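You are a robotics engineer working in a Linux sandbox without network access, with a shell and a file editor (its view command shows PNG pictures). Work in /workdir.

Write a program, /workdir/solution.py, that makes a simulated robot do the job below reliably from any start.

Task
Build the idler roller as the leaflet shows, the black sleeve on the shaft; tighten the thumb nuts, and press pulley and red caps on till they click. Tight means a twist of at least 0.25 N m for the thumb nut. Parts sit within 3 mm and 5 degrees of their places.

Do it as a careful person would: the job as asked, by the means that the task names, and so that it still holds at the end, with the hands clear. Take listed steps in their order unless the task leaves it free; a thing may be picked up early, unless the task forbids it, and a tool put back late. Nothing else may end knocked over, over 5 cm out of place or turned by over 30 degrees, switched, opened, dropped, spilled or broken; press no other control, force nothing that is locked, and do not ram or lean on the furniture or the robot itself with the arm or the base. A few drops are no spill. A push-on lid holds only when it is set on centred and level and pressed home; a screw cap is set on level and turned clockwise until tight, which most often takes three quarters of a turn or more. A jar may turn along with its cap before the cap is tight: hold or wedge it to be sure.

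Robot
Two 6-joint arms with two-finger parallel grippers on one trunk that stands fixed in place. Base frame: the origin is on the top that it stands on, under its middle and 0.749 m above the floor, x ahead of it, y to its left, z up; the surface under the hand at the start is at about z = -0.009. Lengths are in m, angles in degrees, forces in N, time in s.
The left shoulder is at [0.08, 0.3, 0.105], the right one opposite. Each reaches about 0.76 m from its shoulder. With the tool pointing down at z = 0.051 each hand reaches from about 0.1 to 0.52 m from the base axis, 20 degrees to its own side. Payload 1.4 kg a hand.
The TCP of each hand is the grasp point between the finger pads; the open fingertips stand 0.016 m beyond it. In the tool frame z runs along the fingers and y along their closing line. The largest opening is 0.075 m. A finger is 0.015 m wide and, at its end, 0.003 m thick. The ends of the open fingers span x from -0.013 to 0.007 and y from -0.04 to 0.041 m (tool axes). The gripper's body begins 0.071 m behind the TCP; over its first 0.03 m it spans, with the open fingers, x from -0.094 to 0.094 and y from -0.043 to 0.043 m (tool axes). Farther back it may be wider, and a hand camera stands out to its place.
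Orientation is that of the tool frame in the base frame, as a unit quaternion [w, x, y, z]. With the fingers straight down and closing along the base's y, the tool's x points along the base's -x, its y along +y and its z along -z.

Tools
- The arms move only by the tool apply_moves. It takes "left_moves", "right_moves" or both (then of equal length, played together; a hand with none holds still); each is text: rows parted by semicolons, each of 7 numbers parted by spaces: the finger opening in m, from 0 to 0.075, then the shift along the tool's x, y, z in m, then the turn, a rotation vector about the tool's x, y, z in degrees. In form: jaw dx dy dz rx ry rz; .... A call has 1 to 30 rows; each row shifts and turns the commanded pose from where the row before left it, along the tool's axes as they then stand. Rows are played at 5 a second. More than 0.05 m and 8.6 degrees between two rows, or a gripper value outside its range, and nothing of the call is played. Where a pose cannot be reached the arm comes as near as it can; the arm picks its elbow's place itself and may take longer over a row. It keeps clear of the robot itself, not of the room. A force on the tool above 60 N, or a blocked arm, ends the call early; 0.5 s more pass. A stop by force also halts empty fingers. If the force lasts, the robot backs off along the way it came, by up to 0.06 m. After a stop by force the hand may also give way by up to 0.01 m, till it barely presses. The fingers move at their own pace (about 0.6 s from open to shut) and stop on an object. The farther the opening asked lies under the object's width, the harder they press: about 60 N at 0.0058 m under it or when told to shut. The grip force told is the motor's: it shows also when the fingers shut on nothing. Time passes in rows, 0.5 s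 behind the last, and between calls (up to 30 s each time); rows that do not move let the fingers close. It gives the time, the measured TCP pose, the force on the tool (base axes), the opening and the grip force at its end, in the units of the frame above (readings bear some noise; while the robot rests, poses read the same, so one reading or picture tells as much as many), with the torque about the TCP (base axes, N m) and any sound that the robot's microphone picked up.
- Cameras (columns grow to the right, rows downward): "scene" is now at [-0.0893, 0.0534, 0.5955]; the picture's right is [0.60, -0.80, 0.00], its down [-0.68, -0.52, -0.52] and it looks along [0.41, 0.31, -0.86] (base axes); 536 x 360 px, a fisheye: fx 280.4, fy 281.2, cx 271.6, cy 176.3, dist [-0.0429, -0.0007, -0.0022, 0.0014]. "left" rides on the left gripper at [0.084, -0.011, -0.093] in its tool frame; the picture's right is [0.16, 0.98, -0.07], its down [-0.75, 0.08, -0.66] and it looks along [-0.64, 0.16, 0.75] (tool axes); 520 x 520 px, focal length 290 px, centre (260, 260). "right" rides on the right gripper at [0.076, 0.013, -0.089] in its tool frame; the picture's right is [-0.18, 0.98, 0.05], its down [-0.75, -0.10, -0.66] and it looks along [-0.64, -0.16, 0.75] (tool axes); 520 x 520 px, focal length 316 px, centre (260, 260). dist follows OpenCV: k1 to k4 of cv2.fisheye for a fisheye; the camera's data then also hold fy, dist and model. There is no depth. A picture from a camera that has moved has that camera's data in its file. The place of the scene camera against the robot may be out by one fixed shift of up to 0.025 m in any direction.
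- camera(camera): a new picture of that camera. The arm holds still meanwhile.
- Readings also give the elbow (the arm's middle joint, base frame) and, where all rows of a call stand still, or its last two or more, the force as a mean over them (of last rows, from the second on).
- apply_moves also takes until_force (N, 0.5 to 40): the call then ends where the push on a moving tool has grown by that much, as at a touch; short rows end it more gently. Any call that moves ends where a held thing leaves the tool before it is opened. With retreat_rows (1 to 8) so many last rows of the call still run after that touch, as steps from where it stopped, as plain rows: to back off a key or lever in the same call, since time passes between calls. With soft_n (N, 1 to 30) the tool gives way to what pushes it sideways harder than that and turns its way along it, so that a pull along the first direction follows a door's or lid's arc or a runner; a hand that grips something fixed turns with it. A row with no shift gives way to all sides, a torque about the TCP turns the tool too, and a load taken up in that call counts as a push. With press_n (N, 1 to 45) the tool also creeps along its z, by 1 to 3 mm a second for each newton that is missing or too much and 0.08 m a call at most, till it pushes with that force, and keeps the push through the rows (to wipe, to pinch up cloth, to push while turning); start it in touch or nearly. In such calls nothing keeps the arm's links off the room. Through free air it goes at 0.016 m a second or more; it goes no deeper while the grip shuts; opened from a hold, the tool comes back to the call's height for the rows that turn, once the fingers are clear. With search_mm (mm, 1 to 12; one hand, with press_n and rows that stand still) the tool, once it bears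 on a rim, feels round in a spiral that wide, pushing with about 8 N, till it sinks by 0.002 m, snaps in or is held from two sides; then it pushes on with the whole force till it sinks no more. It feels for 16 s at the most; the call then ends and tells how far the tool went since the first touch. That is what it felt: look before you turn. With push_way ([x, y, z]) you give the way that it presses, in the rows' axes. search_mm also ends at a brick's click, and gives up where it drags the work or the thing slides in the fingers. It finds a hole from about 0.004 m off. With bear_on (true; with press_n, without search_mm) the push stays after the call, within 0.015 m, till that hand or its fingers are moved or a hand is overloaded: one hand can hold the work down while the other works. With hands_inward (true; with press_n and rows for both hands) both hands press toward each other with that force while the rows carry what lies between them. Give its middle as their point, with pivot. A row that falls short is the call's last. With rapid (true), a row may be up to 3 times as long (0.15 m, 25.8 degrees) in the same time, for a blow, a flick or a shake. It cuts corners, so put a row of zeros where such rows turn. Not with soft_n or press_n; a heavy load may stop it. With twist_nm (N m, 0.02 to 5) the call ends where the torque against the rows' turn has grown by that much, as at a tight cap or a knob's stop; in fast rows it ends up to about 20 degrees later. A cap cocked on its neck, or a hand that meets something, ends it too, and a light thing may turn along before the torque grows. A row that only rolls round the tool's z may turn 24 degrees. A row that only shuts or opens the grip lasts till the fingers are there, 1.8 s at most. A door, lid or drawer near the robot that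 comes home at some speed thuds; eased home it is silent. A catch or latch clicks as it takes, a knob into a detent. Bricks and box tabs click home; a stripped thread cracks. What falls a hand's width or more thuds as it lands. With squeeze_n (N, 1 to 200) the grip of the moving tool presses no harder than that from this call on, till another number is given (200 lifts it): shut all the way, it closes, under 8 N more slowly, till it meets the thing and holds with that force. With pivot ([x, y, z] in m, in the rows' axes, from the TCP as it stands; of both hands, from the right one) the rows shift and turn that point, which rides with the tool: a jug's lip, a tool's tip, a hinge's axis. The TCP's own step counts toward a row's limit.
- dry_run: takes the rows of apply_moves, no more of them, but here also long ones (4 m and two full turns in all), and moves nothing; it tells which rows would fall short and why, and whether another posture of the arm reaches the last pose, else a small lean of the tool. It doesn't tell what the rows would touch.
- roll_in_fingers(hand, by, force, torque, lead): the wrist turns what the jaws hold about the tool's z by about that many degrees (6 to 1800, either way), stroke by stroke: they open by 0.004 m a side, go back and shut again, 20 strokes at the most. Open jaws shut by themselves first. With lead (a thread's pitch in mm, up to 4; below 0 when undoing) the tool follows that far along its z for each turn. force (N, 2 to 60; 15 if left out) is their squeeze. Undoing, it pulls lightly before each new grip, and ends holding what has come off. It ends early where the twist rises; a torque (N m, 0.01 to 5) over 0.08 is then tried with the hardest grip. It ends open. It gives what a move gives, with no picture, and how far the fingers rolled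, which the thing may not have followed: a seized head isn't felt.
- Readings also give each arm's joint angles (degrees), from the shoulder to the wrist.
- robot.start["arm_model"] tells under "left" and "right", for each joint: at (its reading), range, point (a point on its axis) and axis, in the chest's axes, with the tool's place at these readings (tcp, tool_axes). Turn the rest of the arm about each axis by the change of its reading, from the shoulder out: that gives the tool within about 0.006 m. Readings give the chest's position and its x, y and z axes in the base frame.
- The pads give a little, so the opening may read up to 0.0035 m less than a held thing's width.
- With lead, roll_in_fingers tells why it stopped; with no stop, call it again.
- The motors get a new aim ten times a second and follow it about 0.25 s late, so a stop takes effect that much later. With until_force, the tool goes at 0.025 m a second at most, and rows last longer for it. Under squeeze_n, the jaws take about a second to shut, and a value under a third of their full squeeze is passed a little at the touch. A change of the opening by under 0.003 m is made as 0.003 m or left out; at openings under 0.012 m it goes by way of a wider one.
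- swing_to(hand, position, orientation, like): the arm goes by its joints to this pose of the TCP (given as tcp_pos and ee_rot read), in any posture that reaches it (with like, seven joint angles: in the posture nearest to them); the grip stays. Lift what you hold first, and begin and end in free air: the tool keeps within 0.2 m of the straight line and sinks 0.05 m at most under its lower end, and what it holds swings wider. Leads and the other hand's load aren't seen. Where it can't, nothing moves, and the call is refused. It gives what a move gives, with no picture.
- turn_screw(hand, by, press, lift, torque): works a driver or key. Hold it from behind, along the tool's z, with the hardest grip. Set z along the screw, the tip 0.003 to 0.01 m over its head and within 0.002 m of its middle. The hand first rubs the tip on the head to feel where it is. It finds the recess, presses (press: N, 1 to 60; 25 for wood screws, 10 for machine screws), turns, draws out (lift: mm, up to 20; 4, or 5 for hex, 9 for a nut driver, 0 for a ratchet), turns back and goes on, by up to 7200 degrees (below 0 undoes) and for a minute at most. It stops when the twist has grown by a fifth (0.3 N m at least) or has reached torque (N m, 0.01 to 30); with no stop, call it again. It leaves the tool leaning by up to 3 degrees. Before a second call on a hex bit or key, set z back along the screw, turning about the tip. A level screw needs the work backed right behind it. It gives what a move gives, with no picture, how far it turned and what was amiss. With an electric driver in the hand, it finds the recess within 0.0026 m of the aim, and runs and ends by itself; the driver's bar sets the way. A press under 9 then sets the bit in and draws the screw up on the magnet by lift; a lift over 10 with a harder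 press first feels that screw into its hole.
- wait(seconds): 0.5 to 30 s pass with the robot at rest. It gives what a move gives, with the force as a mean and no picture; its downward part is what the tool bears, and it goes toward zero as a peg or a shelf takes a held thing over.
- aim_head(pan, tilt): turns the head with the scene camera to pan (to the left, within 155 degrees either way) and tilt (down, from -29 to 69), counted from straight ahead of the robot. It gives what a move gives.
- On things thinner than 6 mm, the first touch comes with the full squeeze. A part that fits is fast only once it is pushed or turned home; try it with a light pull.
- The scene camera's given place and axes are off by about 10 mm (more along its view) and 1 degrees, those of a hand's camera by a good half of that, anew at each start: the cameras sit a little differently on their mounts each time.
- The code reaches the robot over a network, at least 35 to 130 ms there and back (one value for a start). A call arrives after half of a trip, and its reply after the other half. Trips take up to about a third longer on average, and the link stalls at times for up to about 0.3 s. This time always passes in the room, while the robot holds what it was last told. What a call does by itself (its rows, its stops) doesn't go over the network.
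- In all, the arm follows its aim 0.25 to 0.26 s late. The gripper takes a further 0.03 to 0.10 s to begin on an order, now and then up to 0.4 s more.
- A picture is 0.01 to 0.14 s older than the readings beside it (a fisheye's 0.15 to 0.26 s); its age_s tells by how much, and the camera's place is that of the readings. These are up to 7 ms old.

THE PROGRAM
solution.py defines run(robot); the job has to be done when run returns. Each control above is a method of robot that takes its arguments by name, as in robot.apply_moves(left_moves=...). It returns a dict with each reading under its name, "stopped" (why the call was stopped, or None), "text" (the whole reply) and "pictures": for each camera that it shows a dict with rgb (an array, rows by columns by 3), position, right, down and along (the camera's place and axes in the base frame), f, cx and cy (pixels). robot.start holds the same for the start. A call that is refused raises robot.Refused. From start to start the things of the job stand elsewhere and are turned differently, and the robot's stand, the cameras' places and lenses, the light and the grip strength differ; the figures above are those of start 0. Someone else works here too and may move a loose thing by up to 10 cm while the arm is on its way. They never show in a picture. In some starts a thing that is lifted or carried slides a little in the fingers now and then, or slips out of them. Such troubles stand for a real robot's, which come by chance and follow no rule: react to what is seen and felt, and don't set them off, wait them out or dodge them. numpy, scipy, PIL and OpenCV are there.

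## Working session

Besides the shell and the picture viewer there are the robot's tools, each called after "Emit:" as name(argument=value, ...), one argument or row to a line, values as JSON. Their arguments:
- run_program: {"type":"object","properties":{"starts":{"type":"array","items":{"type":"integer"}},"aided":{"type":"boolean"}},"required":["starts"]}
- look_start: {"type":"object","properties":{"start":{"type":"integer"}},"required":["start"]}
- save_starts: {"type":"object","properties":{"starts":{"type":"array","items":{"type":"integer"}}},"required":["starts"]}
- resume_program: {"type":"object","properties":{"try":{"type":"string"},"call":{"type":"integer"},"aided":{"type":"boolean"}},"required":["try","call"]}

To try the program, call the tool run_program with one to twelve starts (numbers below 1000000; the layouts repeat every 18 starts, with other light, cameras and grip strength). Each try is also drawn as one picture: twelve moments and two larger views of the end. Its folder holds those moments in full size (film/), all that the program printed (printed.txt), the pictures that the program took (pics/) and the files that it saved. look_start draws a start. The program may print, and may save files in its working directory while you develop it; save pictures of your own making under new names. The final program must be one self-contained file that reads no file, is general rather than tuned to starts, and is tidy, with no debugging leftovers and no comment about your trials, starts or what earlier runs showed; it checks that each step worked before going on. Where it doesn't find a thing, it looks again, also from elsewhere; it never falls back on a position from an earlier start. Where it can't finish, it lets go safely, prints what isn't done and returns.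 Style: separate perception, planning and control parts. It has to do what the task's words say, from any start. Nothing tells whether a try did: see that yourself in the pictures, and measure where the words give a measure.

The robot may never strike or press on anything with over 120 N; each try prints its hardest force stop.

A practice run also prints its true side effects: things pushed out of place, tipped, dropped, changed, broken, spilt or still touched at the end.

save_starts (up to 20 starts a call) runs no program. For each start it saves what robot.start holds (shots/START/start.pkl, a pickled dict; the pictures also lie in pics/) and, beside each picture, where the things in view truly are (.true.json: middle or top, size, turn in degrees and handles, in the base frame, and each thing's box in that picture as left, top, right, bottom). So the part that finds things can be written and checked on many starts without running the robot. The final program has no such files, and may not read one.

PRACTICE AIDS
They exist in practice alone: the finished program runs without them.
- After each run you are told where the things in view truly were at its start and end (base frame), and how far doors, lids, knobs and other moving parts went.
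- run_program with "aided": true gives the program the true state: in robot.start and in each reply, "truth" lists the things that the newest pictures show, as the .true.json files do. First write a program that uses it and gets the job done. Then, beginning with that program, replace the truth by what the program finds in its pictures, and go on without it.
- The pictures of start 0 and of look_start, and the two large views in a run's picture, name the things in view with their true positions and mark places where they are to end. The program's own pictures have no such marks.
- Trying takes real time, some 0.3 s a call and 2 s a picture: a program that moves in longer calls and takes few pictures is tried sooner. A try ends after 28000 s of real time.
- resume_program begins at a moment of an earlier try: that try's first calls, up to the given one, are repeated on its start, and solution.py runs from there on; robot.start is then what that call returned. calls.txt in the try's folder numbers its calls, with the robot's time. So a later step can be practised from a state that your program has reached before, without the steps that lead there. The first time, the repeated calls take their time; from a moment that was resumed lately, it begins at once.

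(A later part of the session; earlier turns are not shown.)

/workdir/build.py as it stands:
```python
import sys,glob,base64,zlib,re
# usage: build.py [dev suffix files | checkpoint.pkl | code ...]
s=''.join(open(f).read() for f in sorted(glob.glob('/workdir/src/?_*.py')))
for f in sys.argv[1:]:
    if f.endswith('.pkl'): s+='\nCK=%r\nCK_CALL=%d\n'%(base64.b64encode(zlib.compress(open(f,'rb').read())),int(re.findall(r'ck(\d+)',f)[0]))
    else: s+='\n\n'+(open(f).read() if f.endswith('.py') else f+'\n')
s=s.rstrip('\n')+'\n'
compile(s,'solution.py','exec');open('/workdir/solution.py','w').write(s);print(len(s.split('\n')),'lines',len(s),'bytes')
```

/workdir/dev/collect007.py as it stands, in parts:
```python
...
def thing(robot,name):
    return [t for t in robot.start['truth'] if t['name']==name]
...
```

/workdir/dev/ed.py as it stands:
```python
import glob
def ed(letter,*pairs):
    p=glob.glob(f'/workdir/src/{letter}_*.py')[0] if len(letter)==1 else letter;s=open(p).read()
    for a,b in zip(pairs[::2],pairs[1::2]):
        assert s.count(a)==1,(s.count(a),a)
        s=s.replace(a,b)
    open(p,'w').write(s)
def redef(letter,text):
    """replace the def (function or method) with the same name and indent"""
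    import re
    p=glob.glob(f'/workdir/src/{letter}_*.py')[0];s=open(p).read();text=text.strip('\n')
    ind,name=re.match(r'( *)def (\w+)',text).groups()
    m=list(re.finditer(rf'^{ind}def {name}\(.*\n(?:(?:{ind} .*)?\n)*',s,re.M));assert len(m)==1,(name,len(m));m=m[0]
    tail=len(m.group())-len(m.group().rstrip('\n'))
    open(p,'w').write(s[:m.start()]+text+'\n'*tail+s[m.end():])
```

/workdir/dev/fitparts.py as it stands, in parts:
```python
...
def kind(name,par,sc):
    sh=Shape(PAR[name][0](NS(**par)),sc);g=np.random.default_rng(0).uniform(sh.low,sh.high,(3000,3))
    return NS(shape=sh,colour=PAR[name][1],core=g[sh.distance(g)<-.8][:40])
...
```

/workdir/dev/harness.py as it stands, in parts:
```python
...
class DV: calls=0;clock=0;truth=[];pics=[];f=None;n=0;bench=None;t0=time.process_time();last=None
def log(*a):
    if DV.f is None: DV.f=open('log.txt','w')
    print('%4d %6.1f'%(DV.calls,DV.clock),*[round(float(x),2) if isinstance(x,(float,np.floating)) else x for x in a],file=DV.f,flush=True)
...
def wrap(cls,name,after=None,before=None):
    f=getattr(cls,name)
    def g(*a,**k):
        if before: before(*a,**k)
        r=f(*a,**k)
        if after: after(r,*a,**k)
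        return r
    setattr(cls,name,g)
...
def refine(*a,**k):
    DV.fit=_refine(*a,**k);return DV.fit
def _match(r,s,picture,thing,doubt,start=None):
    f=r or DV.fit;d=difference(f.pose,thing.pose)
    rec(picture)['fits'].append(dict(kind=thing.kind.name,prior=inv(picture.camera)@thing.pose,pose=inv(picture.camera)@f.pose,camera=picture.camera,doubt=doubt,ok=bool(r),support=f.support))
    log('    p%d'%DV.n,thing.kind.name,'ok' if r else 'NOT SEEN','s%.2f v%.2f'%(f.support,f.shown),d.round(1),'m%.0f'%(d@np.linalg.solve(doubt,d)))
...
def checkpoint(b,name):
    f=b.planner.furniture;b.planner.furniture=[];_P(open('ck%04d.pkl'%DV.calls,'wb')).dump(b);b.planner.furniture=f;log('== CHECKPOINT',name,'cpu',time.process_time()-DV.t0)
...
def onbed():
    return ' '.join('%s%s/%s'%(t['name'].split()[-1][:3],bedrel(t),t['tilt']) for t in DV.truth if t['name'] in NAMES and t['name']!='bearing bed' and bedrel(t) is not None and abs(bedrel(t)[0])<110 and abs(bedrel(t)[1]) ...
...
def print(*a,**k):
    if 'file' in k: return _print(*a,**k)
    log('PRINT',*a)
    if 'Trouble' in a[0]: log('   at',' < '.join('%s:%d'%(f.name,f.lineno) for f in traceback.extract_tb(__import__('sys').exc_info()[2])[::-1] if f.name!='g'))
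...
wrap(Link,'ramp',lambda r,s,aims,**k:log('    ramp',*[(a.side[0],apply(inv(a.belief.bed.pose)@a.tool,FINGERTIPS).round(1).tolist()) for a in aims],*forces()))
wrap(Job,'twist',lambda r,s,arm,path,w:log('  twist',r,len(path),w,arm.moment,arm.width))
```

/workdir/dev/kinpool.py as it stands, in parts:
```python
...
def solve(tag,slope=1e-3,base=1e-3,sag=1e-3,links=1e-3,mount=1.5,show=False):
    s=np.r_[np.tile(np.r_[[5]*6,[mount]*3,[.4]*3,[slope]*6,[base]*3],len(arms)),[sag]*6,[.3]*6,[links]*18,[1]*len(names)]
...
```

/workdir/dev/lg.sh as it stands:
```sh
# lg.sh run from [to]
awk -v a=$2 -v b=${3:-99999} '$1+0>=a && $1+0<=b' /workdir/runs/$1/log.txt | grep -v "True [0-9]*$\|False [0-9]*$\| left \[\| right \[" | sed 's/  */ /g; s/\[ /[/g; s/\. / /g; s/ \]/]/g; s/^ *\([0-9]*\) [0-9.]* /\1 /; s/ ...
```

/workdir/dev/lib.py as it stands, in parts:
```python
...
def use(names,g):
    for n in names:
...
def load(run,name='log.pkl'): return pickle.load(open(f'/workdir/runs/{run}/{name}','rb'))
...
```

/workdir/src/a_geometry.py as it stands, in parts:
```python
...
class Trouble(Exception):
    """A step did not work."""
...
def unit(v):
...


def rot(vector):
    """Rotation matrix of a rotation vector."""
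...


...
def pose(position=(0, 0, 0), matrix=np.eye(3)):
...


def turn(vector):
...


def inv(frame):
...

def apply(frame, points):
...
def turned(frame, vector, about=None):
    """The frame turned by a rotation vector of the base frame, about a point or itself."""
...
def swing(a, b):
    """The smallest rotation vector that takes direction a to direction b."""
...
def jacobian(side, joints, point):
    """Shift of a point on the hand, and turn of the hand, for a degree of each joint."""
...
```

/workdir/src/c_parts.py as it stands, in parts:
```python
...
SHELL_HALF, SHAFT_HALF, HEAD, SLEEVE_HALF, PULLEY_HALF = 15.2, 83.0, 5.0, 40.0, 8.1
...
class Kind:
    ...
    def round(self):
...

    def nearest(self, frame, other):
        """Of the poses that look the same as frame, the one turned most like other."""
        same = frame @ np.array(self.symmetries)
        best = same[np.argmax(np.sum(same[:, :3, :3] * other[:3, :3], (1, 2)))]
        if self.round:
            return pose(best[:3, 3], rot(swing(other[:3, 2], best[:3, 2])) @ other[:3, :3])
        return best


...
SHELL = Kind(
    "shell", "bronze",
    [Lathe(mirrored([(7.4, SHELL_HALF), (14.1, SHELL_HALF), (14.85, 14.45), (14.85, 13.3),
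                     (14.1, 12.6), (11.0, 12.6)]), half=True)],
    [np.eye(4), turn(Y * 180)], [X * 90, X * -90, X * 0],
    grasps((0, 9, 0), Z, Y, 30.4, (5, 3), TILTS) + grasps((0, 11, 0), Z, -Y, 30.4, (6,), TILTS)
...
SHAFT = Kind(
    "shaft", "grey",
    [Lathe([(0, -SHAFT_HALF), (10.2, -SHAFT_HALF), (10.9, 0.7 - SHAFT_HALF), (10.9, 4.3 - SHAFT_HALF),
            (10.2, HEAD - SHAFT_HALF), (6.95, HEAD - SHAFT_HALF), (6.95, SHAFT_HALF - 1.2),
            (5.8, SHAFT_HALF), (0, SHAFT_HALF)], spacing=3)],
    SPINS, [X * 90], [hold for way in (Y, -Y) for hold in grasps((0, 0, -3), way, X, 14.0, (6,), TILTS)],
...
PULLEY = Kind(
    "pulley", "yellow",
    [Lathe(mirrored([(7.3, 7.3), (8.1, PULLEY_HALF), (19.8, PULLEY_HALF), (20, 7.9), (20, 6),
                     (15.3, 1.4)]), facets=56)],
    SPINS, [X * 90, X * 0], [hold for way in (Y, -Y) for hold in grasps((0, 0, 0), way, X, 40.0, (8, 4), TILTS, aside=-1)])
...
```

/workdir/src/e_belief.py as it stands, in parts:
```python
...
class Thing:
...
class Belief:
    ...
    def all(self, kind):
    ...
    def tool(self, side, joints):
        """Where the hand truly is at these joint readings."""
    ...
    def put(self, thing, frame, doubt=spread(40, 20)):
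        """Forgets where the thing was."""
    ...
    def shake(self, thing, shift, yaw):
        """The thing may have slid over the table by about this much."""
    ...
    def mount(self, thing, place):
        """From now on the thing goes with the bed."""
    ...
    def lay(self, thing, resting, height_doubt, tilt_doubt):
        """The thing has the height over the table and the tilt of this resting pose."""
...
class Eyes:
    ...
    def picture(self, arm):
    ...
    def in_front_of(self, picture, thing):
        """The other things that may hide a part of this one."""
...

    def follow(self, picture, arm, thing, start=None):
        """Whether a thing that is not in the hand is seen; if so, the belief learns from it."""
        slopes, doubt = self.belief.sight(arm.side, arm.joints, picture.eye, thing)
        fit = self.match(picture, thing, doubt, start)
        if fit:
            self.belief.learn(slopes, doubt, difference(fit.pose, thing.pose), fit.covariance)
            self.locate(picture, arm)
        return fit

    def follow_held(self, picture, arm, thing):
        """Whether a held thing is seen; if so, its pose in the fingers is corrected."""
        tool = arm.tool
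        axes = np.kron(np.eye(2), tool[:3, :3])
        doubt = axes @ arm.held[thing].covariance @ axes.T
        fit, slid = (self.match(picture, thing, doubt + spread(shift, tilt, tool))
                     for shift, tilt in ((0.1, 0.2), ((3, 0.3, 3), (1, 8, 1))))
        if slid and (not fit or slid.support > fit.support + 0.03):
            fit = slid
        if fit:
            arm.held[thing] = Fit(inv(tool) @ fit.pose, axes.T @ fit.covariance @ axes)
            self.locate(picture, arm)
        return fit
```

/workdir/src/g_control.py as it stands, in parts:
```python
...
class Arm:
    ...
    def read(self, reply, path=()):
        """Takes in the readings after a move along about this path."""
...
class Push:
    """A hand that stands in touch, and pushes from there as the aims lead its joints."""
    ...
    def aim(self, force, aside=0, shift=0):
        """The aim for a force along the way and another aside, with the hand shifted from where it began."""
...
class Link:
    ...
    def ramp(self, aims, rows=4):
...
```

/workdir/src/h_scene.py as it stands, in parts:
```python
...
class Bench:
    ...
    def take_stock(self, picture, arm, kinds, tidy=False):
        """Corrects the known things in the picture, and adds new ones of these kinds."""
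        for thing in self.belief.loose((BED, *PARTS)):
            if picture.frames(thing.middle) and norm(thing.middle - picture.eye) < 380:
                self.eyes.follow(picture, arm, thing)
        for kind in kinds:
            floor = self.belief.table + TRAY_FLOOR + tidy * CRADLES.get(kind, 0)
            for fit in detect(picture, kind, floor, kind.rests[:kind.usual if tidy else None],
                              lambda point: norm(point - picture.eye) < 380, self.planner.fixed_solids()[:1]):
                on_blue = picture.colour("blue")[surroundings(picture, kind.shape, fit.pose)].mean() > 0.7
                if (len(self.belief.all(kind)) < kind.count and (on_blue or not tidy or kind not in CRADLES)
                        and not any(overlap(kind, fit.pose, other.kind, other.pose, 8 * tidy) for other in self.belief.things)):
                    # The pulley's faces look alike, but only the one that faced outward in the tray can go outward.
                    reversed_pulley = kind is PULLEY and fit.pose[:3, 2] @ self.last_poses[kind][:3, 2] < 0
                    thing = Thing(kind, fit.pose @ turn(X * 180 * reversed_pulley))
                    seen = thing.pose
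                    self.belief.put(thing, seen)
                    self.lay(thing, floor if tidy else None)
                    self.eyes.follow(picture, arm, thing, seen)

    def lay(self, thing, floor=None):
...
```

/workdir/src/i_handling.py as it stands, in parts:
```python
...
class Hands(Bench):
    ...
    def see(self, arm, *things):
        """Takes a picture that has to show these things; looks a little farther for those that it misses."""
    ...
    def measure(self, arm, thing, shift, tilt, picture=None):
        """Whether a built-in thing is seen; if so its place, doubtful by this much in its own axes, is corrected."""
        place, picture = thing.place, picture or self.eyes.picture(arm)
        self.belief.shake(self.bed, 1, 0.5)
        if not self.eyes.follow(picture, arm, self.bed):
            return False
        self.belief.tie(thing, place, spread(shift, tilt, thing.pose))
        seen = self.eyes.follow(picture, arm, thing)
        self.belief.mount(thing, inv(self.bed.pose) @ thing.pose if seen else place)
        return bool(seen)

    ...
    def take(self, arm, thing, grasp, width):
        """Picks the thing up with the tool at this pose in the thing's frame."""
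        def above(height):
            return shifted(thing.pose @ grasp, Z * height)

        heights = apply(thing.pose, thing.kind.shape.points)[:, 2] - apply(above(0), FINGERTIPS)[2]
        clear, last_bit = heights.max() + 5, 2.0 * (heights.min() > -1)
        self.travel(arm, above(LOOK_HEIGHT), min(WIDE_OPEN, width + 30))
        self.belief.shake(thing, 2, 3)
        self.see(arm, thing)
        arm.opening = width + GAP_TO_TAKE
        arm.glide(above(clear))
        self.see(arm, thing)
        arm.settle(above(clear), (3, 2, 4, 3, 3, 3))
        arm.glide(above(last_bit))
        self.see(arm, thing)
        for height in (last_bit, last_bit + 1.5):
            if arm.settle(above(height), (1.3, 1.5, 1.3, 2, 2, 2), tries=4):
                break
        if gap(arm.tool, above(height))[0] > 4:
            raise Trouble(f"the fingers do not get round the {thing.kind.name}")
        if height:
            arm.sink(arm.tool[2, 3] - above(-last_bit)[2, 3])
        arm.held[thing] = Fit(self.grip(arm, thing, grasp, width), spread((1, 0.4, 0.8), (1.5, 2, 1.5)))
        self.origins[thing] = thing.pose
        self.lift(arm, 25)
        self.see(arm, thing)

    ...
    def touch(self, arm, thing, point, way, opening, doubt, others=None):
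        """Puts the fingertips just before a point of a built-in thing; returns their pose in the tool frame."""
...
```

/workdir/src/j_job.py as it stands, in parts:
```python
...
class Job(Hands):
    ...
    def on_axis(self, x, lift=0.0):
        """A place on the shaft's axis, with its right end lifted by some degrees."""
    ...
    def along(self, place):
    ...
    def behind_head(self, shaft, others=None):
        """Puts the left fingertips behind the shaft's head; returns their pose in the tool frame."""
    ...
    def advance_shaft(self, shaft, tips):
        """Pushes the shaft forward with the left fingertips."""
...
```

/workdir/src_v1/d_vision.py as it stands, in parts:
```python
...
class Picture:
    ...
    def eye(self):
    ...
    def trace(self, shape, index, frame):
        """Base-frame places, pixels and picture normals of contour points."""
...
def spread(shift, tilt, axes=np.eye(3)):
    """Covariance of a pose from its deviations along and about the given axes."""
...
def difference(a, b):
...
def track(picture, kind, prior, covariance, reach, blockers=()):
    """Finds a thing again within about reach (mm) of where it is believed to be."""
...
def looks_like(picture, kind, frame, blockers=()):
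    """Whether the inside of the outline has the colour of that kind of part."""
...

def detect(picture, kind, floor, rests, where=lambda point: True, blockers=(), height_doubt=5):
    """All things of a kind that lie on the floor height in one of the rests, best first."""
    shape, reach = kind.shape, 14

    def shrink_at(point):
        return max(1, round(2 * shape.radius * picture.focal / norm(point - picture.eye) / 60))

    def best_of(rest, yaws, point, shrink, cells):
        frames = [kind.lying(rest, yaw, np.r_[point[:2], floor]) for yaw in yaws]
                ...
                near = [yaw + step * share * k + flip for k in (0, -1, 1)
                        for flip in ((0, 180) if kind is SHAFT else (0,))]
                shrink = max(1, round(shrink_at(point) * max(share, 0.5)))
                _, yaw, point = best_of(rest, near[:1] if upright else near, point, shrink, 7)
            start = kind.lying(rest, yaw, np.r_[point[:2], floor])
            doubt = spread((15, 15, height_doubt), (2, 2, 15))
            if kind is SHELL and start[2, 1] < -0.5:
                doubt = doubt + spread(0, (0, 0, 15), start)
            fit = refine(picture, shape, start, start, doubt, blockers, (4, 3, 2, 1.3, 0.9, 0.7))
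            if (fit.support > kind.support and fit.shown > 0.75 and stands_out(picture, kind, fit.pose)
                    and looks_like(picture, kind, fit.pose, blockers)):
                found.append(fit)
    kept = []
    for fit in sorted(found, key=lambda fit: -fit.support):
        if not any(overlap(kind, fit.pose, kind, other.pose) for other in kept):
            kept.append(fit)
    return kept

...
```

```bash
cd /workdir && sh dev/lg.sh 040_start8 126 148 | cut -c1-150; echo; sh dev/lg.sh 040_start1 170 187 | cut -c1-150; echo; sh dev/lg.sh 040_start16 70 96 | cut -c1-150; echo; sh dev/lg.sh 040_start11 318 369 | grep -v " bed s" | cut -c1-150
```

```text
127 bed s0.76 v0.44 [-0.2 0.5 -0.2 -0.1 0.2 -0] m2
127 shaft s0.74 v0.59 [-0 0 0.4 0.2 -0 0] m1
127 shaft s0.72 v0.59 [-0.1 0 1.2 0.7 -0 0.1] m0
133 settle False 6 [-1.5 0.3 0.3 -0 0 0.7]
134 bed s0.76 v0.45 [0.2 -0.3 -0 -0.1 0 -0.2] m3
134 shaft s0.74 v0.59 [-0 -0 0.2 0.2 -0 -0] m1
134 shaft s0.72 v0.59 [-0.1 0 0.9 0.6 -0 0.1] m0
136 settle True 2 [-0.7 0.2 0.4 -0.4 -0.1 0.6]
137 bed s0.76 v0.45 [0.2 0.1 0.1 -0 0 -0] m1
137 shaft s0.71 v0.59 [-0 0 0.2 0.1 -0 -0] m0
137 shaft s0.70 v0.59 [-0.1 0 0.8 0.6 -0 0.1] m0
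137 TRUTH shaft [-6 1 44.] -76.0 92 belief [-9.8 0.9 45.5]
140 ramp ('l', [-13.8, -0.4, 29.4]) [-1 1 4.] [1 -1 2.]
140 lower False [0.1 -0.7 4 0 -0.3 0.2]
144 bed s0.77 v0.47 [-0.4 0.2 -0.1 0.1 0.1 0] m0
144 shaft s0.63 v0.77 [-0.4 1.2 1.8 4.8 -0.1 0.6] m1
144 measure True shaft [-11 -0.3 34.3]
144 TRUTH shaft [-7 -1 38.] -89.0 93 belief [-11 -0.3 34.3]
146 bed s0.75 v0.79 [0.1 -0 -0 0.1 -0.1 -0.2] m1
146 shaft s0.58 v0.82 [3.2 -3 -5.4 -6 0.2 -1.9] m3
146 measure True shaft [-9.2 0.4 33.9]
146 TRUTH shaft [-7 -1 38.] -89.0 93 belief [-9.2 0.4 33.9]
148 bed s0.75 v0.77 [0.1 0.1 0.8 0 -0.2 0.4] m3
148 shaft s0.70 v0.94 [-0.3 9.2 3.9 -0.6 0 0.6] m13
148 measure True shaft [-17.1 1.5 32.5]
148 TRUTH shaft [-7 -1 38.] -89.0 93 belief [-17.1 1.5 32.5]
148 PRINT Trouble with the shaft: the shaft does not sit at its place.
148 at confirm:2018 < leave:2259 < lay_shaft:2277 < persist:2230

170 sleeve s0.94 v0.90 [-6.4 -2.4 -0.3 -0 -0 0.3] m11
175 sleeve s0.89 v1.00 [0.4 -3 -0.4 -0.6 -0.2 -0.2] m3
177 sleeve s0.85 v1.00 [-0 -0.3 0.5 -0.2 -0.1 0] m1
178 settle True 1 [-0.5 -0.3 -0.6 -0.3 0.1 0]
180 sleeve s0.77 v1.00 [1.2 -0 -0.5 0.2 0.2 -0.1] m13
181 settle True 1 [-0.9 -0.5 -0.5 -0.3 -0.1 0.2]
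182 grip 23.0 24.04 [-1.1 0 -0.6 0 0 0]
184 sleeve s0.82 v0.81 [-0.4 -0.6 -0.2 0.6 0.2 -0.4] m3
184 sleeve s0.82 v0.81 [-0.5 -0.6 -0.2 0.6 0.2 -0.4] m2
184 PRINT Trouble with the sleeve: the sleeve sits badly in the fingers.
184 at bring:2068 < fetch:2088 < thread:2304 < slide_on_sleeve:2345 < persist:2230
187 >> apply_moves {} stopped in row 7 (right hand): the held thing left the tool; the commanded pose is now the measured one
187 PRINT Trouble with the sleeve: stopped in row 7 (right hand): the held thing left the tool; the commanded pose is now the measured one.
187 at call:1700 < play:1710 < play:1596 < follow:1599 < glide:1603 < lift:2059 < free_hands:2173 < persist:2227
187 == RESULT 4 False she[57.3 0.2 28]/0 she[-56.3 -0.5 28]/0 sha[-9.2 0.6 35]/90 bed [0.316, 0.326, 0.021] 106.0
187 END cpu 25.0

71 settle False 4 [-2.4 -1.1 0.7 -0.1 -1.3 0.3]
73 settle True 2 [-0.9 -0.4 0.1 -0.4 -0.8 0.3]
75 grip 29.3 29.94 [-0.1 0 0.4 0 0 0]
77 shell s0.48 v0.82 [-0.2 0.2 -0.6 -2.3 4.1 -0.7] m7
77 shell s0.49 v0.82 [0 0.3 -0.8 -2.5 4.6 -0.7] m1
79 bed s0.81 v0.85 [0.8 -0 0.3 -0.1 -0 0.1] m0
79 shell NOT SEEN s0.40 v0.82 [0 -0.1 0.2 -0.2 0.1 -0.2] m2
79 shell s0.48 v0.85 [-0.1 0.1 -0.8 5.3 3.4 -0.3] m1
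81 bed s0.79 v0.83 [-0.2 -0.8 0.4 -0 -0 -0.2] m3
81 shell s0.46 v0.75 [-0 -0.1 0.3 -0.3 -0.3 -0.1] m6
81 shell s0.51 v0.78 [-0.2 -0.1 0.6 0.1 -0.2 0.5] m1
82 settle True 1 [0.1 -0.9 -0.5 0.1 0.1 -0.1]
83 bed s0.79 v0.84 [-0.3 -0.3 -0.3 -0 0.1 0.1] m4
83 shell s0.54 v0.77 [-0.2 0.2 0.2 0.3 0.1 -0.1] m1
83 shell s0.54 v0.76 [-0.3 0.1 0.3 0.4 0.2 0.8] m1
83 TRUTH shell [55.4 11.3 42] 33.0 172 belief [55 0.6 39]
85 ramp ('l', [55.6, 5.3, 34.2]) [-2 2 7.] [1 0 1.]
86 ramp ('l', [56.1, 5.3, 34.3]) [-1 1 6.] [1 -0 2.]
87 ramp ('l', [55.2, 5.0, 34.3]) [-2 2 6.] [2 1 1.]
88 ramp ('l', [55.6, 5.1, 34.4]) [-1 3 4.] [0 1 2.]
89 ramp ('l', [54.9, 5.2, 34.6]) [-3 1 5.] [-0 -1 2.]
90 ramp ('l', [55.6, 5.3, 34.5]) [-0 2 5.] [1 -1 1.]
91 ramp ('l', [54.5, 4.9, 34.5]) [-3 1 5.] [0 -1 2.]
92 ramp ('l', [56.7, 5.6, 34.6]) [-0 3 6.] [1 -0 2.]
93 ramp ('l', [51.8, 4.5, 34.6]) [-3 1 4.] [1 -1 2.]
94 ramp ('l', [55.1, 5.5, 34.5]) [1 4 9.] [1 -0 2.]
95 ramp ('l', [48.0, 4.4, 34.7]) [-2 0 6.] [0 -0 1.]
95 lower False [-7.7 2.3 10.7 1.2 0.2 0.6]
95 PRINT Trouble with the right lower shell: the shell does not go into its seat.
95 at lay_lower_shell:2266 < persist:2230

318 pulley s0.87 v0.85 [0 0 -0 0 0 -0.1] m0
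318 pulley s0.88 v0.85 [-0 0.2 -0.1 -0.1 -0 -0.2] m0
318 TRUTH pulley [80.5 -0.9 34] 22.0 91 belief [80.4 0.2 33.2]
319 settle True 1 [0.9 0.6 -0.7 0.2 0.6 0]
321 settle True 2 [0.9 -0.2 -0.2 0.1 0 -0.9]
323 settle True 2 [-0 1.5 -0.1 -0.5 0.2 -1.1]
324 settle True 1 [0.5 0.3 -0.2 -0.8 0.3 -1.8]
326 ramp ('r', [79.3, -0.1, 24.9]) ('l', [-78.5, -4.6, 33.0]) [-2 4 -2.] [1 -4 -1.]
331 pulley s0.93 v0.96 [0.1 -0.1 -0.2 -0.4 -0.1 -0] m0
331 measure True pulley [81.1 0.1 33.1]
331 TRUTH pulley [80.5 -0.9 33] 15.0 90 belief [81.1 0.1 33.1]
331 == RESULT 5 True she[-53.9 -0.1 27]/0 she[54.8 -0.2 27]/0 sha[5.1 -0.3 33]/90 sle[1 -0.3 33]/90 pul[80.5 -0.9 33]/90 bed [0.368, -0.191, 0.022] 10
331 == CHECKPOINT setting on the pulley cpu 35.95
331 == STEP 6 pressing the pulley home
333 shaft s0.82 v0.19 [1.2 -1.9 -1.6 -0 -0 -0] m1
333 measure True shaft [1.8 0 33.3]
333 TRUTH shaft [5.1 -0.3 33] -165.0 90 belief [1.8 0 33.3]
335 shaft s0.58 v0.17 [-1.1 3.9 -0.1 -0 -0 0.1] m1
335 measure True shaft [-2.3 -0 33.3]
335 TRUTH shaft [5.1 -0.3 33] -165.0 90 belief [-2.3 -0 33.3]
337 shaft s0.53 v0.17 [-0.1 0.1 0.1 -0 -0 0] m0
337 measure True shaft [-2.2 -0 33.3]
337 TRUTH shaft [5.1 -0.3 33] -165.0 90 belief [-2.2 -0 33.3]
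343 settle True 6 [-0.7 -0.1 0 0 0.2 -0.1]
344 settle True 1 [0.6 -0.5 -1.1 -0.1 0.5 -0.7]
345 settle True 1 [0.3 0.8 0.4 -0.8 0.1 -1.2]
347 pulley s0.92 v1.00 [-0 0.6 -0.8 -0.2 -0 0.2] m2
347 measure True pulley [80.6 0 33.3]
347 TRUTH pulley [80.5 -0.9 33] 15.0 90 belief [80.6 0 33.3]
349 pulley s0.89 v1.00 [0.1 0.2 -0.7 -0.2 -0 -0] m1
349 measure True pulley [80.5 0 33.3]
349 TRUTH pulley [80.5 -0.9 33] 15.0 90 belief [80.5 0 33.3]
351 pulley s0.93 v1.00 [0 0 -0.5 -0 -0 0] m1
351 measure True pulley [80.5 0 33.3]
351 TRUTH pulley [80.5 -0.9 33] 15.0 90 belief [80.5 0 33.3]
353 settle True 2 [0.6 -0.5 0.3 -0.2 -0.6 -0.5]
354 ramp ('r', [93.1, 1.1, 30.5]) ('l', [-77.7, -5.0, 33.2]) [-1 3 -0.] [2 -5 -0.]
355 ramp ('r', [90.9, 0.6, 29.3]) ('l', [-77.1, -2.9, 30.6]) [-3 10 0.] [3 -9 0.]
356 ramp ('r', [89.0, 0.6, 27.4]) ('l', [-76.6, 0.4, 25.4]) [-5 15 0.] [3 -14 1.]
357 ramp ('r', [81.7, -0.2, 27.8]) ('l', [-70.7, 6.4, 16.2]) [-8 14 -1.] [4 -17 1.]
358 ramp ('r', [79.5, -1.4, 26.9]) ('l', [-69.2, 9.3, 13.1]) [-9 19 2.] [6 -21 2.]
359 ramp ('r', [77.4, -2.0, 26.5]) ('l', [-68.6, 11.0, 11.6]) [-12 25 0.] [7 -27 4.]
360 ramp ('r', [75.7, -1.8, 26.6]) ('l', [-67.8, 12.1, 11.7]) [-12 29 3.] [8 -33 4.]
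361 ramp ('r', [74.2, -0.9, 26.7]) ('l', [-67.3, 12.5, 11.7]) [-12 35 4.] [11 -40 5.]
362 ramp ('r', [72.6, -0.9, 26.8]) ('l', [-66.9, 12.8, 11.7]) [-14 40 6.] [11 -44 5.]
363 ramp ('r', [87.1, 1.9, 30.2]) ('l', [-74.4, 1.5, 22.8]) [4 -1 -2.] [-1 1 -1.]
365 shaft NOT SEEN s0.89 v0.10 [2.8 -7.6 -1.7 0 -0 0.1] m3
365 measure False shaft [5.2 0 33.3]
365 TRUTH shaft [1.4 -2.4 36] -168.0 92 belief [5.2 0 33.3]
368 settle False 3 [0.9 -0.7 0.3 0.5 0.5 -0.4]
369 PRINT Trouble with pressing the pulley home: the pulley did not click.
369 at press_pulley:2394 < persist:2230
```

```bash
cd /workdir && cat dev/show.py && python dev/show.py 040_start8 3 330 144:- 148:- 114:- ; cp v/a.png v/b.png; python dev/show.py 040_start11 3 330 337:- 365:- 351:-; python - <<'E'
import cv2,numpy as np
a,b=cv2.imread('/workdir/v/a.png'),cv2.imread('/workdir/v/b.png');w=max(a.shape[1],b.shape[1])
cv2.imwrite('/workdir/v/a.png',np.vstack([cv2.copyMakeBorder(i,0,0,0,w-i.shape[1],0) for i in (b,a)]))
E
```

```text
# show.py run cols size spec...   spec = call[:kindprefix[:pad]] ; no kind -> whole picture ; kind '-' raw zoom on the fingertips
exec(open('/workdir/dev/lib.py').read());use('abcd',globals())
KN={k.name:k for k in (BED,*PARTS)}
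def getpic(run,call,R=None):
    run=glob.glob(f'/workdir/runs/{run}')[0];R=R or pickle.load(open(run+'/pics.pkl','rb'));R=[r for r in R if 'side' in r]
    i=min(range(len(R)),key=lambda i:abs(R[i]['call']-call));r=R[i]
    fs=[f for f in sorted(glob.glob(run+'/pics/*.png'),key=lambda f:int(f.split('/')[-1].split('_')[0])) if 'scene' not in f]
    rgb=cv2.imdecode(np.frombuffer(r['jpg'],np.uint8),1) if r.get('jpg') else cv2.imread(fs[len(fs)-len(R)+i])[:,:,::-1].copy()
    for k in KN.values(): k.resize(r['scale'])
    return Picture(rgb,r['focal'],r['centre'],r['camera'],r['white'],[(hand_shape(r['side'],round(r['width'])),r['tool'])]),r
if __name__=='__main__':
    ims=[];run=sys.argv[1]
    for spec in sys.argv[4:]:
        if '_' in spec: run=spec;continue
        s=spec.split(':');P,r=getpic(run,int(s[0]));F=r['fits'];size=int(sys.argv[3])
        if len(s)>1 and s[1]=='-':
            u=P.project(apply(r['tool'],[0,0,TIP])).astype(int);h=int(s[2]) if len(s)>2 else 90;k=size/2/h
            im=cv2.warpAffine(P.rgb,np.array([[-k,0,size/2+u[0]*k],[0,-k,size/2+u[1]*k]]),(size,size),flags=cv2.INTER_CUBIC);im=(255*(im/255.)**.7).astype(np.uint8);cv2.putText(im,str(r['call']),(3,13),0,.45,(255,255,0));ims.append(im);continue
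        if len(s)>1: F=sorted(F,key=lambda f:s[1] not in f['kind'])
        items=[(KN[f['kind']].shape,P.camera@f['pose']) for f in F]
        items=[(a,b,[x for x in items if x[1] is not b]) for a,b in items]
        ims.append(overlay(P,items,size,'%d '%r['call']+' '.join('%.2f'%f['support'] for f in F[:4]),full=len(s)==1,pad=float(s[2]) if len(s)>2 else 1.6))
    grid(ims,int(sys.argv[2]))
```

View /workdir/v/a.png

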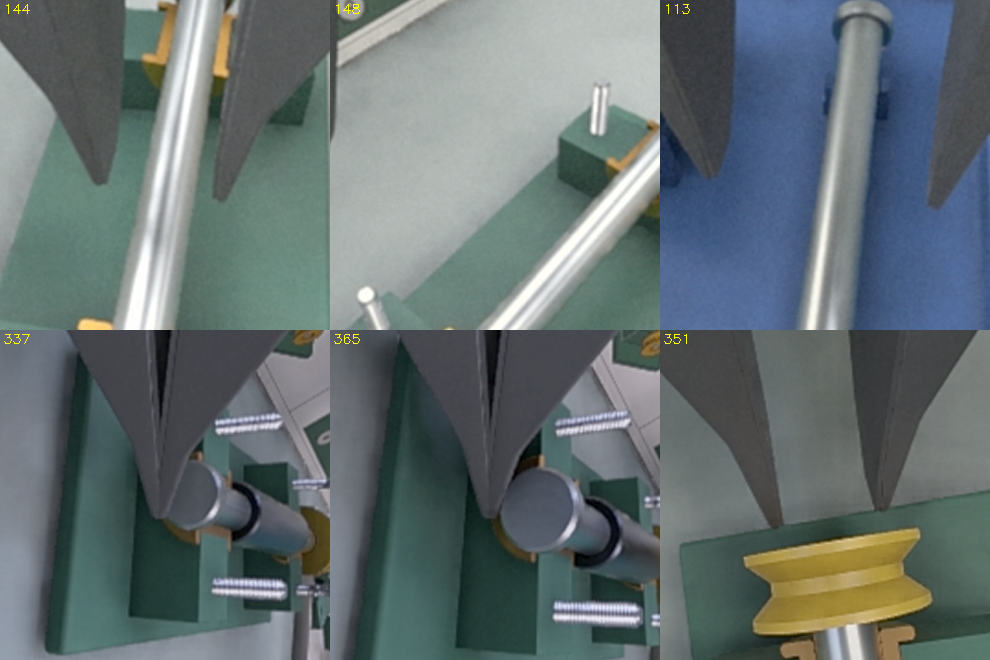

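```bash
cd /workdir && python dev/show.py 040_start8 3 330 113:shaft:1.1 148:shaft:1.2 040_start11 337:shaft:3 040_start16 63:shell:2.5 77:shell:2 040_start1 184 ; grep -a "shaft" runs/040_start8/log.txt | head -12 | cut -c1-130
```

```text
  57   98.2     p25 shaft ok s0.45 v0.99 [-2.1  1.7 -6.4 -0.   0.3 -1.2] m1
  59  102.7     p26 shaft ok s0.51 v0.89 [ 2.6  2.1 -3.3 -0.   0.3 -0.2] m1
  61  107.1     p27 shaft ok s0.44 v1.00 [ 7.9 -0.8 -7.1  0.1 -2.1 -0. ] m3
  61  107.1    shaft [407.9 395.5  15.8] [-0.02  1.    0.  ] 1.0 False
 111  174.8 == STEP 3 the shaft
 111  174.8  LEG shaft [408. 395.  16.] left [5] None
 113  180.4     p44 shaft ok s0.50 v0.88 [ 0.6 -4.1  2.4  0.  -0.7  0.2] m2
 115  182.2     p45 shaft ok s0.45 v0.92 [ 0.1 -1.   1.7  0.1 -0.5 -0.2] m1
 117  184.1     p46 shaft ok s0.44 v0.93 [ 0.  -0.1  0.   0.2 -2.4 -0.1] m1
 123  191.4     p47 shaft ok s0.70 v0.59 [ 0.  -0.7  0.5  0.4  0.   1. ] m1
 123  191.4     p47 shaft ok s0.70 v0.60 [ 0.1 -0.7  0.8  0.2  0.   1. ] m0
 125  198.0     p48 shaft ok s0.72 v0.59 [-0.1 -0.   0.9  0.7  0.   0. ] m5
```

View /workdir/v/a.png

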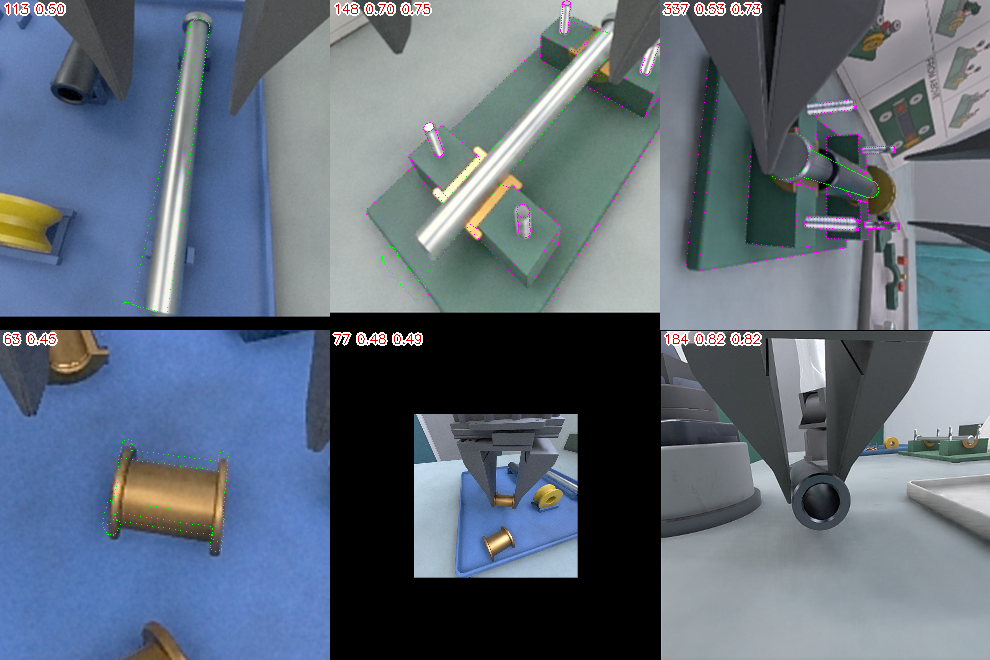

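```bash
cd /workdir && cat > /tmp/t.py <<'E'
exec(open('/workdir/dev/lib.py').read());use('abcdef',globals())
for run,call in (('040_start11',337),('040_start11',351),('038_start8',418),('038_start8',436)):
    R=[r for r in pickle.load(open(f'runs/{run}/pics.pkl','rb')) if 'side' in r]
    r=min(R,key=lambda r:abs(r['call']-call));bed=[p for n,p in r['things'] if n=='bed'][0];T=inv(bed)@r['tool']
    print(run,r['call'],r['side'],r['scale'],r['joints'].round(),'x',T[:3,0],'y',T[:3,1],'z',T[:3,2],apply(T,[(-5,0,15),(7,0,15),(-12,0,7)]).round(1).tolist())
E
python /tmp/t.py; sh dev/lg.sh 040_start11 385 411 | grep "ramp\|TRUTH" | cut -c1-150; grep -a "^ *[0-9]* *[0-9.]* [0-9]* L \[" runs/038_start8/log.txt | cut -c1-150 | tail -6;  grep -a "left" runs/038_start8/calls.txt | tail -22 | cut -c1-50 | grep camera
```

```text
040_start11 337 left 0.951993726563988 [-35.  41.   8. -87. -60.  44.] x [-0.47 -0.88  0.06] y [-0.4   0.16 -0.9 ] z [ 0.78 -0.45 -0.42] [[-86.4, 0.9, 32.3], [-92.1, -9.6, 33.0], [-89.3, 10.7, 35.3]]
040_start11 351 right 0.9523165310268821 [-20.  27.  14. -33.  32. -49.] x [-0.84 -0.12  0.53] y [-0.    0.97  0.22] z [-0.54  0.19 -0.82] [[102.8, 1.1, 27.5], [92.7, -0.3, 33.9], [113.0, 0.5, 30.4]]
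038_start8 419 right 0.9750000029529904 [ 53.  25.  -4. -29.   5.  38.] x [ 0.99 -0.03 -0.14] y [-0.03 -1.   -0.02] z [-0.14  0.02 -0.99] [[84.0, -1.0, 62.0], [95.8, -1.3, 60.4], [78.1, -1.0, 70.9]]
038_start8 436 right 0.9750000002914772 [  27.   37.    5.  -15.   45. -114.] x [-0.87  0.33  0.36] y [ 0.    0.74 -0.68] z [-0.49 -0.59 -0.64] [[100.9, -3.0, 33.1], [90.5, 1.0, 37.4], [111.0, -0.6, 35.7]]
387 TRUTH pulley [84.6 -0.9 33] 84.0 97 belief [80.5 -0 33.3]
389 TRUTH pulley [84.6 -0.9 33] 84.0 97 belief [87.2 -0 33.3]
391 TRUTH pulley [84.6 -0.9 33] 84.0 97 belief [87.3 -0.1 33.3]
396 ramp ('r', [93.5, -0.4, 30.3]) ('l', [-77.3, -4.5, 33.8]) [-1 2 0.] [3 -1 -1.]
397 ramp ('r', [92.0, -0.7, 29.7]) ('l', [-76.3, -2.4, 32.2]) [-5 9 0.] [3 -8 1.]
398 ramp ('r', [90.3, -1.1, 27.3]) ('l', [-75.7, 0.7, 27.4]) [-6 14 1.] [3 -14 1.]
399 ramp ('r', [81.4, -3.2, 29.1]) ('l', [-70.4, 8.0, 20.5]) [-7 16 1.] [4 -16 2.]
400 ramp ('r', [79.2, -4.5, 27.3]) ('l', [-69.6, 11.9, 13.0]) [-8 20 1.] [7 -21 2.]
401 ramp ('r', [70.3, -10.9, 25.7]) ('l', [-68.7, 13.7, 11.8]) [-9 26 2.] [3 -28 2.]
402 ramp ('r', [68.7, -11.4, 25.7]) ('l', [-68.1, 13.9, 11.7]) [-12 29 2.] [7 -34 3.]
403 ramp ('r', [67.1, -11.5, 26.1]) ('l', [-67.9, 14.3, 11.7]) [-12 34 4.] [7 -39 4.]
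404 ramp ('r', [65.8, -11.7, 26.2]) ('l', [-67.4, 14.5, 11.5]) [-14 40 6.] [8 -44 4.]
405 ramp ('r', [92.4, -1.8, 30.4]) ('l', [-73.2, 5.3, 23.8]) [2 -2 -1.] [0 0 -1.]
407 TRUTH shaft [-3.6 -2.2 35] -168.0 92 belief [5.2 0 33.3]
 433  618.0 4 L [ 0.   3.9 -1.3] R [-3.3 -5.6 -0.2]
 435  620.3 10 L [0.4 8.5 1.2] R [ -3.  -10.3   0.2]
 437  622.5 16 L [ 0.9 15.5  0. ] R [ -3.6 -16.1   0.5]
 439  624.6 22 L [ 1.2 19.9  0.1] R [ -4.2 -21.1   0.8]
 441  626.8 28 L [ 0.1 24.  -0.4] R [ -5.  -27.1   1.2]
```

```bash
cd /workdir && cat > /tmp/e3.py <<'E'
exec(open('/workdir/dev/ed.py').read())
ed('c','''    def nearest(self, frame, other):''','''    def reversed(self, frame):
        """The part end for end, or a shell turned over."""
        return frame @ pose(self.shape.middle, rot((Z if self is SHELL else X) * 180)) @ pose(-self.shape.middle)

    def nearest(self, frame, other):''')
ed('d','''            fit = refine(picture, shape, start, start, doubt, blockers, (4, 3, 2, 1.3, 0.9, 0.7))
''','''            starts = [start, kind.reversed(start)] if kind is SHAFT else [start]
            fit = max((refine(picture, shape, each, each, doubt, blockers, WIDE_SEARCH) for each in starts),
                      key=lambda fit: fit.support)
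''','def detect(picture','WIDE_SEARCH = (4, 3, 2, 1.3, 0.9, 0.7)\n\n\ndef detect(picture')
redef('e','''
    def match(self, picture, thing, doubt, starts=()):
        """The thing's fit in the picture, if it is seen about where it is believed to be."""
        def surprise(fit):
            change = difference(fit.pose, thing.pose)
            return change @ np.linalg.solve(doubt, change)

        blockers = self.in_front_of(picture, thing)
        across = np.cross(np.eye(3), unit(thing.middle - picture.eye))
        reach = min(45, 1.5 + 2.5 * np.sqrt(np.trace(across @ doubt[:3, :3] @ across.T)))
        fits = [refine(picture, thing.kind.shape, start, thing.pose, doubt, blockers) for start in starts]
        fit = max(fits or [track(picture, thing.kind, thing.pose, doubt, reach, blockers)],
                  key=lambda fit: fit.support - 0.004 * surprise(fit))
        seen = (fit.support > 0.85 * thing.kind.support and fit.shown > (0.05 if thing.kind is SHAFT else 0.15) and surprise(fit) < 60
                and (thing.kind.colour == "grey" or looks_like(picture, thing.kind, fit.pose, blockers)))
        return fit if seen else None
''')
ed('e','def follow(self, picture, arm, thing, start=None):','def follow(self, picture, arm, thing, *starts):','fit = self.match(picture, thing, doubt, start)','fit = self.match(picture, thing, doubt, starts)',
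'''    def follow_held(self''','''    def other_way_round(self, picture, thing, fit):
        """The pose of a loose shaft or shell if it matches the picture better the other way round."""
        if thing.kind not in (SHAFT, SHELL):
            return None
        start = thing.kind.reversed(thing.pose)
        doubt = spread(3, (1, 1, 3))
        if thing.kind is SHELL:
            start = turned(start, swing(start[:3, 1], Z * np.sign(start[2, 1])), thing.middle)
            doubt += spread(0, (0, 0, 15 * (start[2, 1] < 0)), start)
        other = track(picture, thing.kind, start, doubt, 8, self.in_front_of(picture, thing))
        better = other.shown > 0.6 and other.support > max(thing.kind.support, fit.support + 0.07 if fit else 0)
        return other.pose if better else None

    def follow_held(self''')
ed('h','''                self.eyes.follow(picture, arm, thing)
        for kind''','''                self.review(picture, arm, thing)
        for kind''','''                    thing = Thing(kind, fit.pose @ turn(X * 180 * reversed_pulley))
                    seen = thing.pose
                    self.belief.put(thing, seen)
                    self.lay(thing, floor if tidy else None)
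                    self.eyes.follow(picture, arm, thing, seen)
''','''                    frame = kind.reversed(fit.pose) if reversed_pulley else fit.pose
                    self.note(picture, arm, Thing(kind, frame), frame, floor if tidy else None)

    def review(self, picture, arm, thing):
        """Corrects a loose thing by a picture; returns whether it turned out to lie the other way round."""
        frame = self.eyes.other_way_round(picture, thing, self.eyes.follow(picture, arm, thing))
        if frame is not None:
            self.note(picture, arm, thing, frame)
        return frame is not None

    def note(self, picture, arm, thing, frame, floor=None):
        self.belief.put(thing, frame)
        self.lay(thing, floor)
        self.eyes.follow(picture, arm, thing, frame)
''')
ed('i','''        seen = self.eyes.follow(picture, arm, thing)
''','''        slides = int(np.broadcast_to(shift, 3)[2] * 1.5)
        seen = self.eyes.follow(picture, arm, thing, *(thing.pose @ pose(Z * 1.5 * k) for k in range(-slides, slides + 1)))
''','''        self.belief.shake(thing, 2, 3)
        self.see(arm, thing)
''','''        self.belief.shake(thing, 2, 3)
        if thing.kind in (SHAFT, SHELL) and self.review(self.eyes.picture(arm), arm, thing):
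            raise Trouble(f"the {thing.kind.name} lies the other way round")
        self.see(arm, thing)
''')
ed('/workdir/dev/harness.py','def _match(r,s,picture,thing,doubt,start=None):','def _match(r,s,picture,thing,doubt,starts=()):',"wrap(Job,'twist'","wrap(Eyes,'other_way_round',lambda r,s,p,t,f:t.kind in (SHAFT,SHELL) and log('      other way','%.2f'%DV.fit.support,'FLIPPED' if r is not None else ''))\nwrap(Job,'twist'")
E
python /tmp/e3.py && cat > dev/x1.py <<'E'
def main(b):
    self=b
    left, right, way = self.arms["left"], self.arms["right"], self.bed.pose[:3, 0]
    shaft, pulley = self.belief.all(SHAFT)[0], self.belief.all(PULLEY)[0]
    self.belief.mount(pulley, self.on_axis(self.along(pulley.place)))
    b.lt = self.behind_head(shaft)
    self.advance_shaft(shaft, b.lt)
    b.rt = self.touch(right, pulley, np.array([0, 2, PULLEY_HALF * self.belief.scale]), -way, 20, (0.1, 0.1, 4))
    checkpoint(b,'ready');raise Stop
E
python build.py dev/harness.py dev/x1.py runs/040_start11/ck0331.pkl
```

```text
2694 lines 379467 bytes
```

Emit:
resume_program(
  try="040_start11",
  call=331,
  aided=true,
)

```text
start 11: the program ran to its end; ended at 558 s after 19 calls; force stops 0; side effects: idler shaft is still touched; picture: runs/041_start11/film.png
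truly, at the start (base frame, m): bearing bed middle [0.368, -0.191, 0.022], turned 105.0 degrees; bearing shell middle [0.245, 0.204, 0.004], turned 93.0 degrees; bearing shell middle [0.248, 0.148, 0.004], turned 93.0 degrees; bearing shell middle [0.23, 0.098, 0.004], turned 165.0 degrees; bearing shell middle [0.27, 0.039, 0.004], turned -131.0 degrees; idler shaft middle [0.4, 0.13, 0.011], turned 3.0 degrees; roller sleeve middle [0.331, 0.173, 0.016], turned 3.0 degrees; bearing cap middle [0.398, -0.428, 0.009], turned -141.0 degrees; bearing cap middle [0.357, -0.486, 0.009], turned -72.0 degrees; belt pulley middle [0.336, 0.068, 0.016], turned 3.0 degrees; nipple cap middle [0.352, -0.543, 0.003], turned 15.0 degrees; thumb nut middle [0.292, -0.431, 0.006], turned -119.0 degrees; thumb nut middle [0.274, -0.467, 0.006], turned 35.0 degrees; nipple cap middle [0.39, -0.573, 0.003], turned -32.0 degrees; thumb nut middle [0.286, -0.508, 0.006], turned 105.0 degrees; thumb nut middle [0.288, -0.554, 0.006], turned -41.0 degrees
truly, at the end (base frame, m): bearing bed middle [0.368, -0.191, 0.022], turned 105.0 degrees; bearing shell middle [0.354, -0.139, 0.02], turned -75.0 degrees; bearing shell middle [0.382, -0.244, 0.02], turned -75.0 degrees; bearing shell middle [0.231, 0.098, 0.004], turned 165.0 degrees; bearing shell middle [0.271, 0.039, 0.004], turned -131.0 degrees; idler shaft middle [0.369, -0.196, 0.026], turned -165.0 degrees; roller sleeve middle [0.368, -0.192, 0.026], turned -165.0 degrees; bearing cap middle [0.398, -0.428, 0.009], turned -141.0 degrees; bearing cap middle [0.357, -0.486, 0.009], turned -72.0 degrees; belt pulley middle [0.388, -0.269, 0.026], turned 15.0 degrees; nipple cap middle [0.352, -0.543, 0.003], turned 15.0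 degrees; thumb nut middle [0.292, -0.431, 0.006], turned -119.0 degrees; thumb nut middle [0.274, -0.467, 0.006], turned 35.0 degrees; nipple cap middle [0.39, -0.573, 0.003], turned -32.0 degrees; thumb nut middle [0.286, -0.508, 0.006], turned 105.0 degrees; thumb nut middle [0.288, -0.554, 0.006], turned -41.0 degrees
```

```bash
cd /workdir; ls runs | tail -2; sh dev/lg.sh 041_start11 0 | grep "TRUTH\|CHECK\|CRASH\|Error" | cut -c1-150
```

```text
040_start8
041_start11
333 TRUTH shaft [5.1 -0.3 33] -165.0 90 belief [2.3 0 33.3]
335 TRUTH shaft [5.1 -0.3 33] -165.0 90 belief [1.4 -0 33.3]
337 TRUTH shaft [5.1 -0.3 33] -165.0 90 belief [2.1 -0 33.3]
345 TRUTH pulley [80.5 -0.9 33] 15.0 90 belief [80.5 -0 33.3]
347 TRUTH pulley [80.5 -0.9 33] 15.0 90 belief [80.5 0 33.3]
349 TRUTH pulley [80.5 -0.9 33] 15.0 90 belief [80.6 0 33.3]
350 == CHECKPOINT ready cpu 2.7
```

```bash
cd /workdir && cat > dev/x2.py <<'E'
def main(b):
    left, right, way = b.arms["left"], b.arms["right"], b.bed.pose[:3, 0]
    P=[Push(right,(right.tool@b.rt)[:3,3],unit(-way-Z*DB)),Push(left,(left.tool@b.lt)[:3,3],unit(way-Z*DB))]
    base={p:p.arm.joints for p in P};c=b.link.clicks
    log('J',(b.bed.pose[:3,:3].T@jacobian('left',left.joints,P[1].point)[:3]).round(1).tolist());b.eyes.picture(left)
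    for F in range(4,FM,6):
        b.link.ramp({p.arm:p.aim(F,shift=p.way*2*(p is P[0])) for p in P})
        log(F,'aim',(left.aim-base[P[1]]).round(1),'got',(left.joints-base[P[1]]).round(1),left.moment);b.eyes.picture(left);log(onbed()[-52:])
        if b.link.clicks>c: break
    raise Stop
E
python build.py dev/harness.py dev/x2.py "DB=0;FM=29" runs/041_start11/ck0350.pkl
```

```text
2698 lines 380111 bytes
```

Emit:
resume_program(
  try="041_start11",
  call=350,
  aided=true,
)

```text
start 11: the program ran to its end; ended at 568 s after 11 calls; force stops 0; side effects: idler bed is still touched; idler pulley is still touched; idler shaft is still touched; picture: runs/042_start11/film.png
truly, at the start (base frame, m): bearing bed middle [0.368, -0.191, 0.022], turned 105.0 degrees; bearing shell middle [0.245, 0.204, 0.004], turned 93.0 degrees; bearing shell middle [0.248, 0.148, 0.004], turned 93.0 degrees; bearing shell middle [0.23, 0.098, 0.004], turned 165.0 degrees; bearing shell middle [0.27, 0.039, 0.004], turned -131.0 degrees; idler shaft middle [0.4, 0.13, 0.011], turned 3.0 degrees; roller sleeve middle [0.331, 0.173, 0.016], turned 3.0 degrees; bearing cap middle [0.398, -0.428, 0.009], turned -141.0 degrees; bearing cap middle [0.357, -0.486, 0.009], turned -72.0 degrees; belt pulley middle [0.336, 0.068, 0.016], turned 3.0 degrees; nipple cap middle [0.352, -0.543, 0.003], turned 15.0 degrees; thumb nut middle [0.292, -0.431, 0.006], turned -119.0 degrees; thumb nut middle [0.274, -0.467, 0.006], turned 35.0 degrees; nipple cap middle [0.39, -0.573, 0.003], turned -32.0 degrees; thumb nut middle [0.286, -0.508, 0.006], turned 105.0 degrees; thumb nut middle [0.288, -0.554, 0.006], turned -41.0 degrees
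truly, at the end (base frame, m): bearing bed middle [0.366, -0.187, 0.022], turned 105.0 degrees; bearing shell middle [0.352, -0.135, 0.02], turned -75.0 degrees; bearing shell middle [0.38, -0.239, 0.02], turned -75.0 degrees; bearing shell middle [0.231, 0.098, 0.004], turned 165.0 degrees; bearing shell middle [0.271, 0.039, 0.004], turned -131.0 degrees; idler shaft middle [0.366, -0.189, 0.027], turned -164.0 degrees; roller sleeve middle [0.365, -0.186, 0.027], turned -165.0 degrees; bearing cap middle [0.398, -0.428, 0.009], turned -141.0 degrees; bearing cap middle [0.357, -0.486, 0.009], turned -72.0 degrees; belt pulley middle [0.385, -0.26, 0.027], turned 14.0 degrees; nipple cap middle [0.352, -0.543, 0.003], turned 15.0 degrees; thumb nut middle [0.292, -0.431, 0.006], turned -119.0 degrees; thumb nut middle [0.274, -0.467, 0.006], turned 35.0 degrees; nipple cap middle [0.39, -0.573, 0.003], turned -32.0 degrees; thumb nut middle [0.286, -0.508, 0.006], turned 105.0 degrees; thumb nut middle [0.288, -0.554, 0.006], turned -41.0 degrees
```

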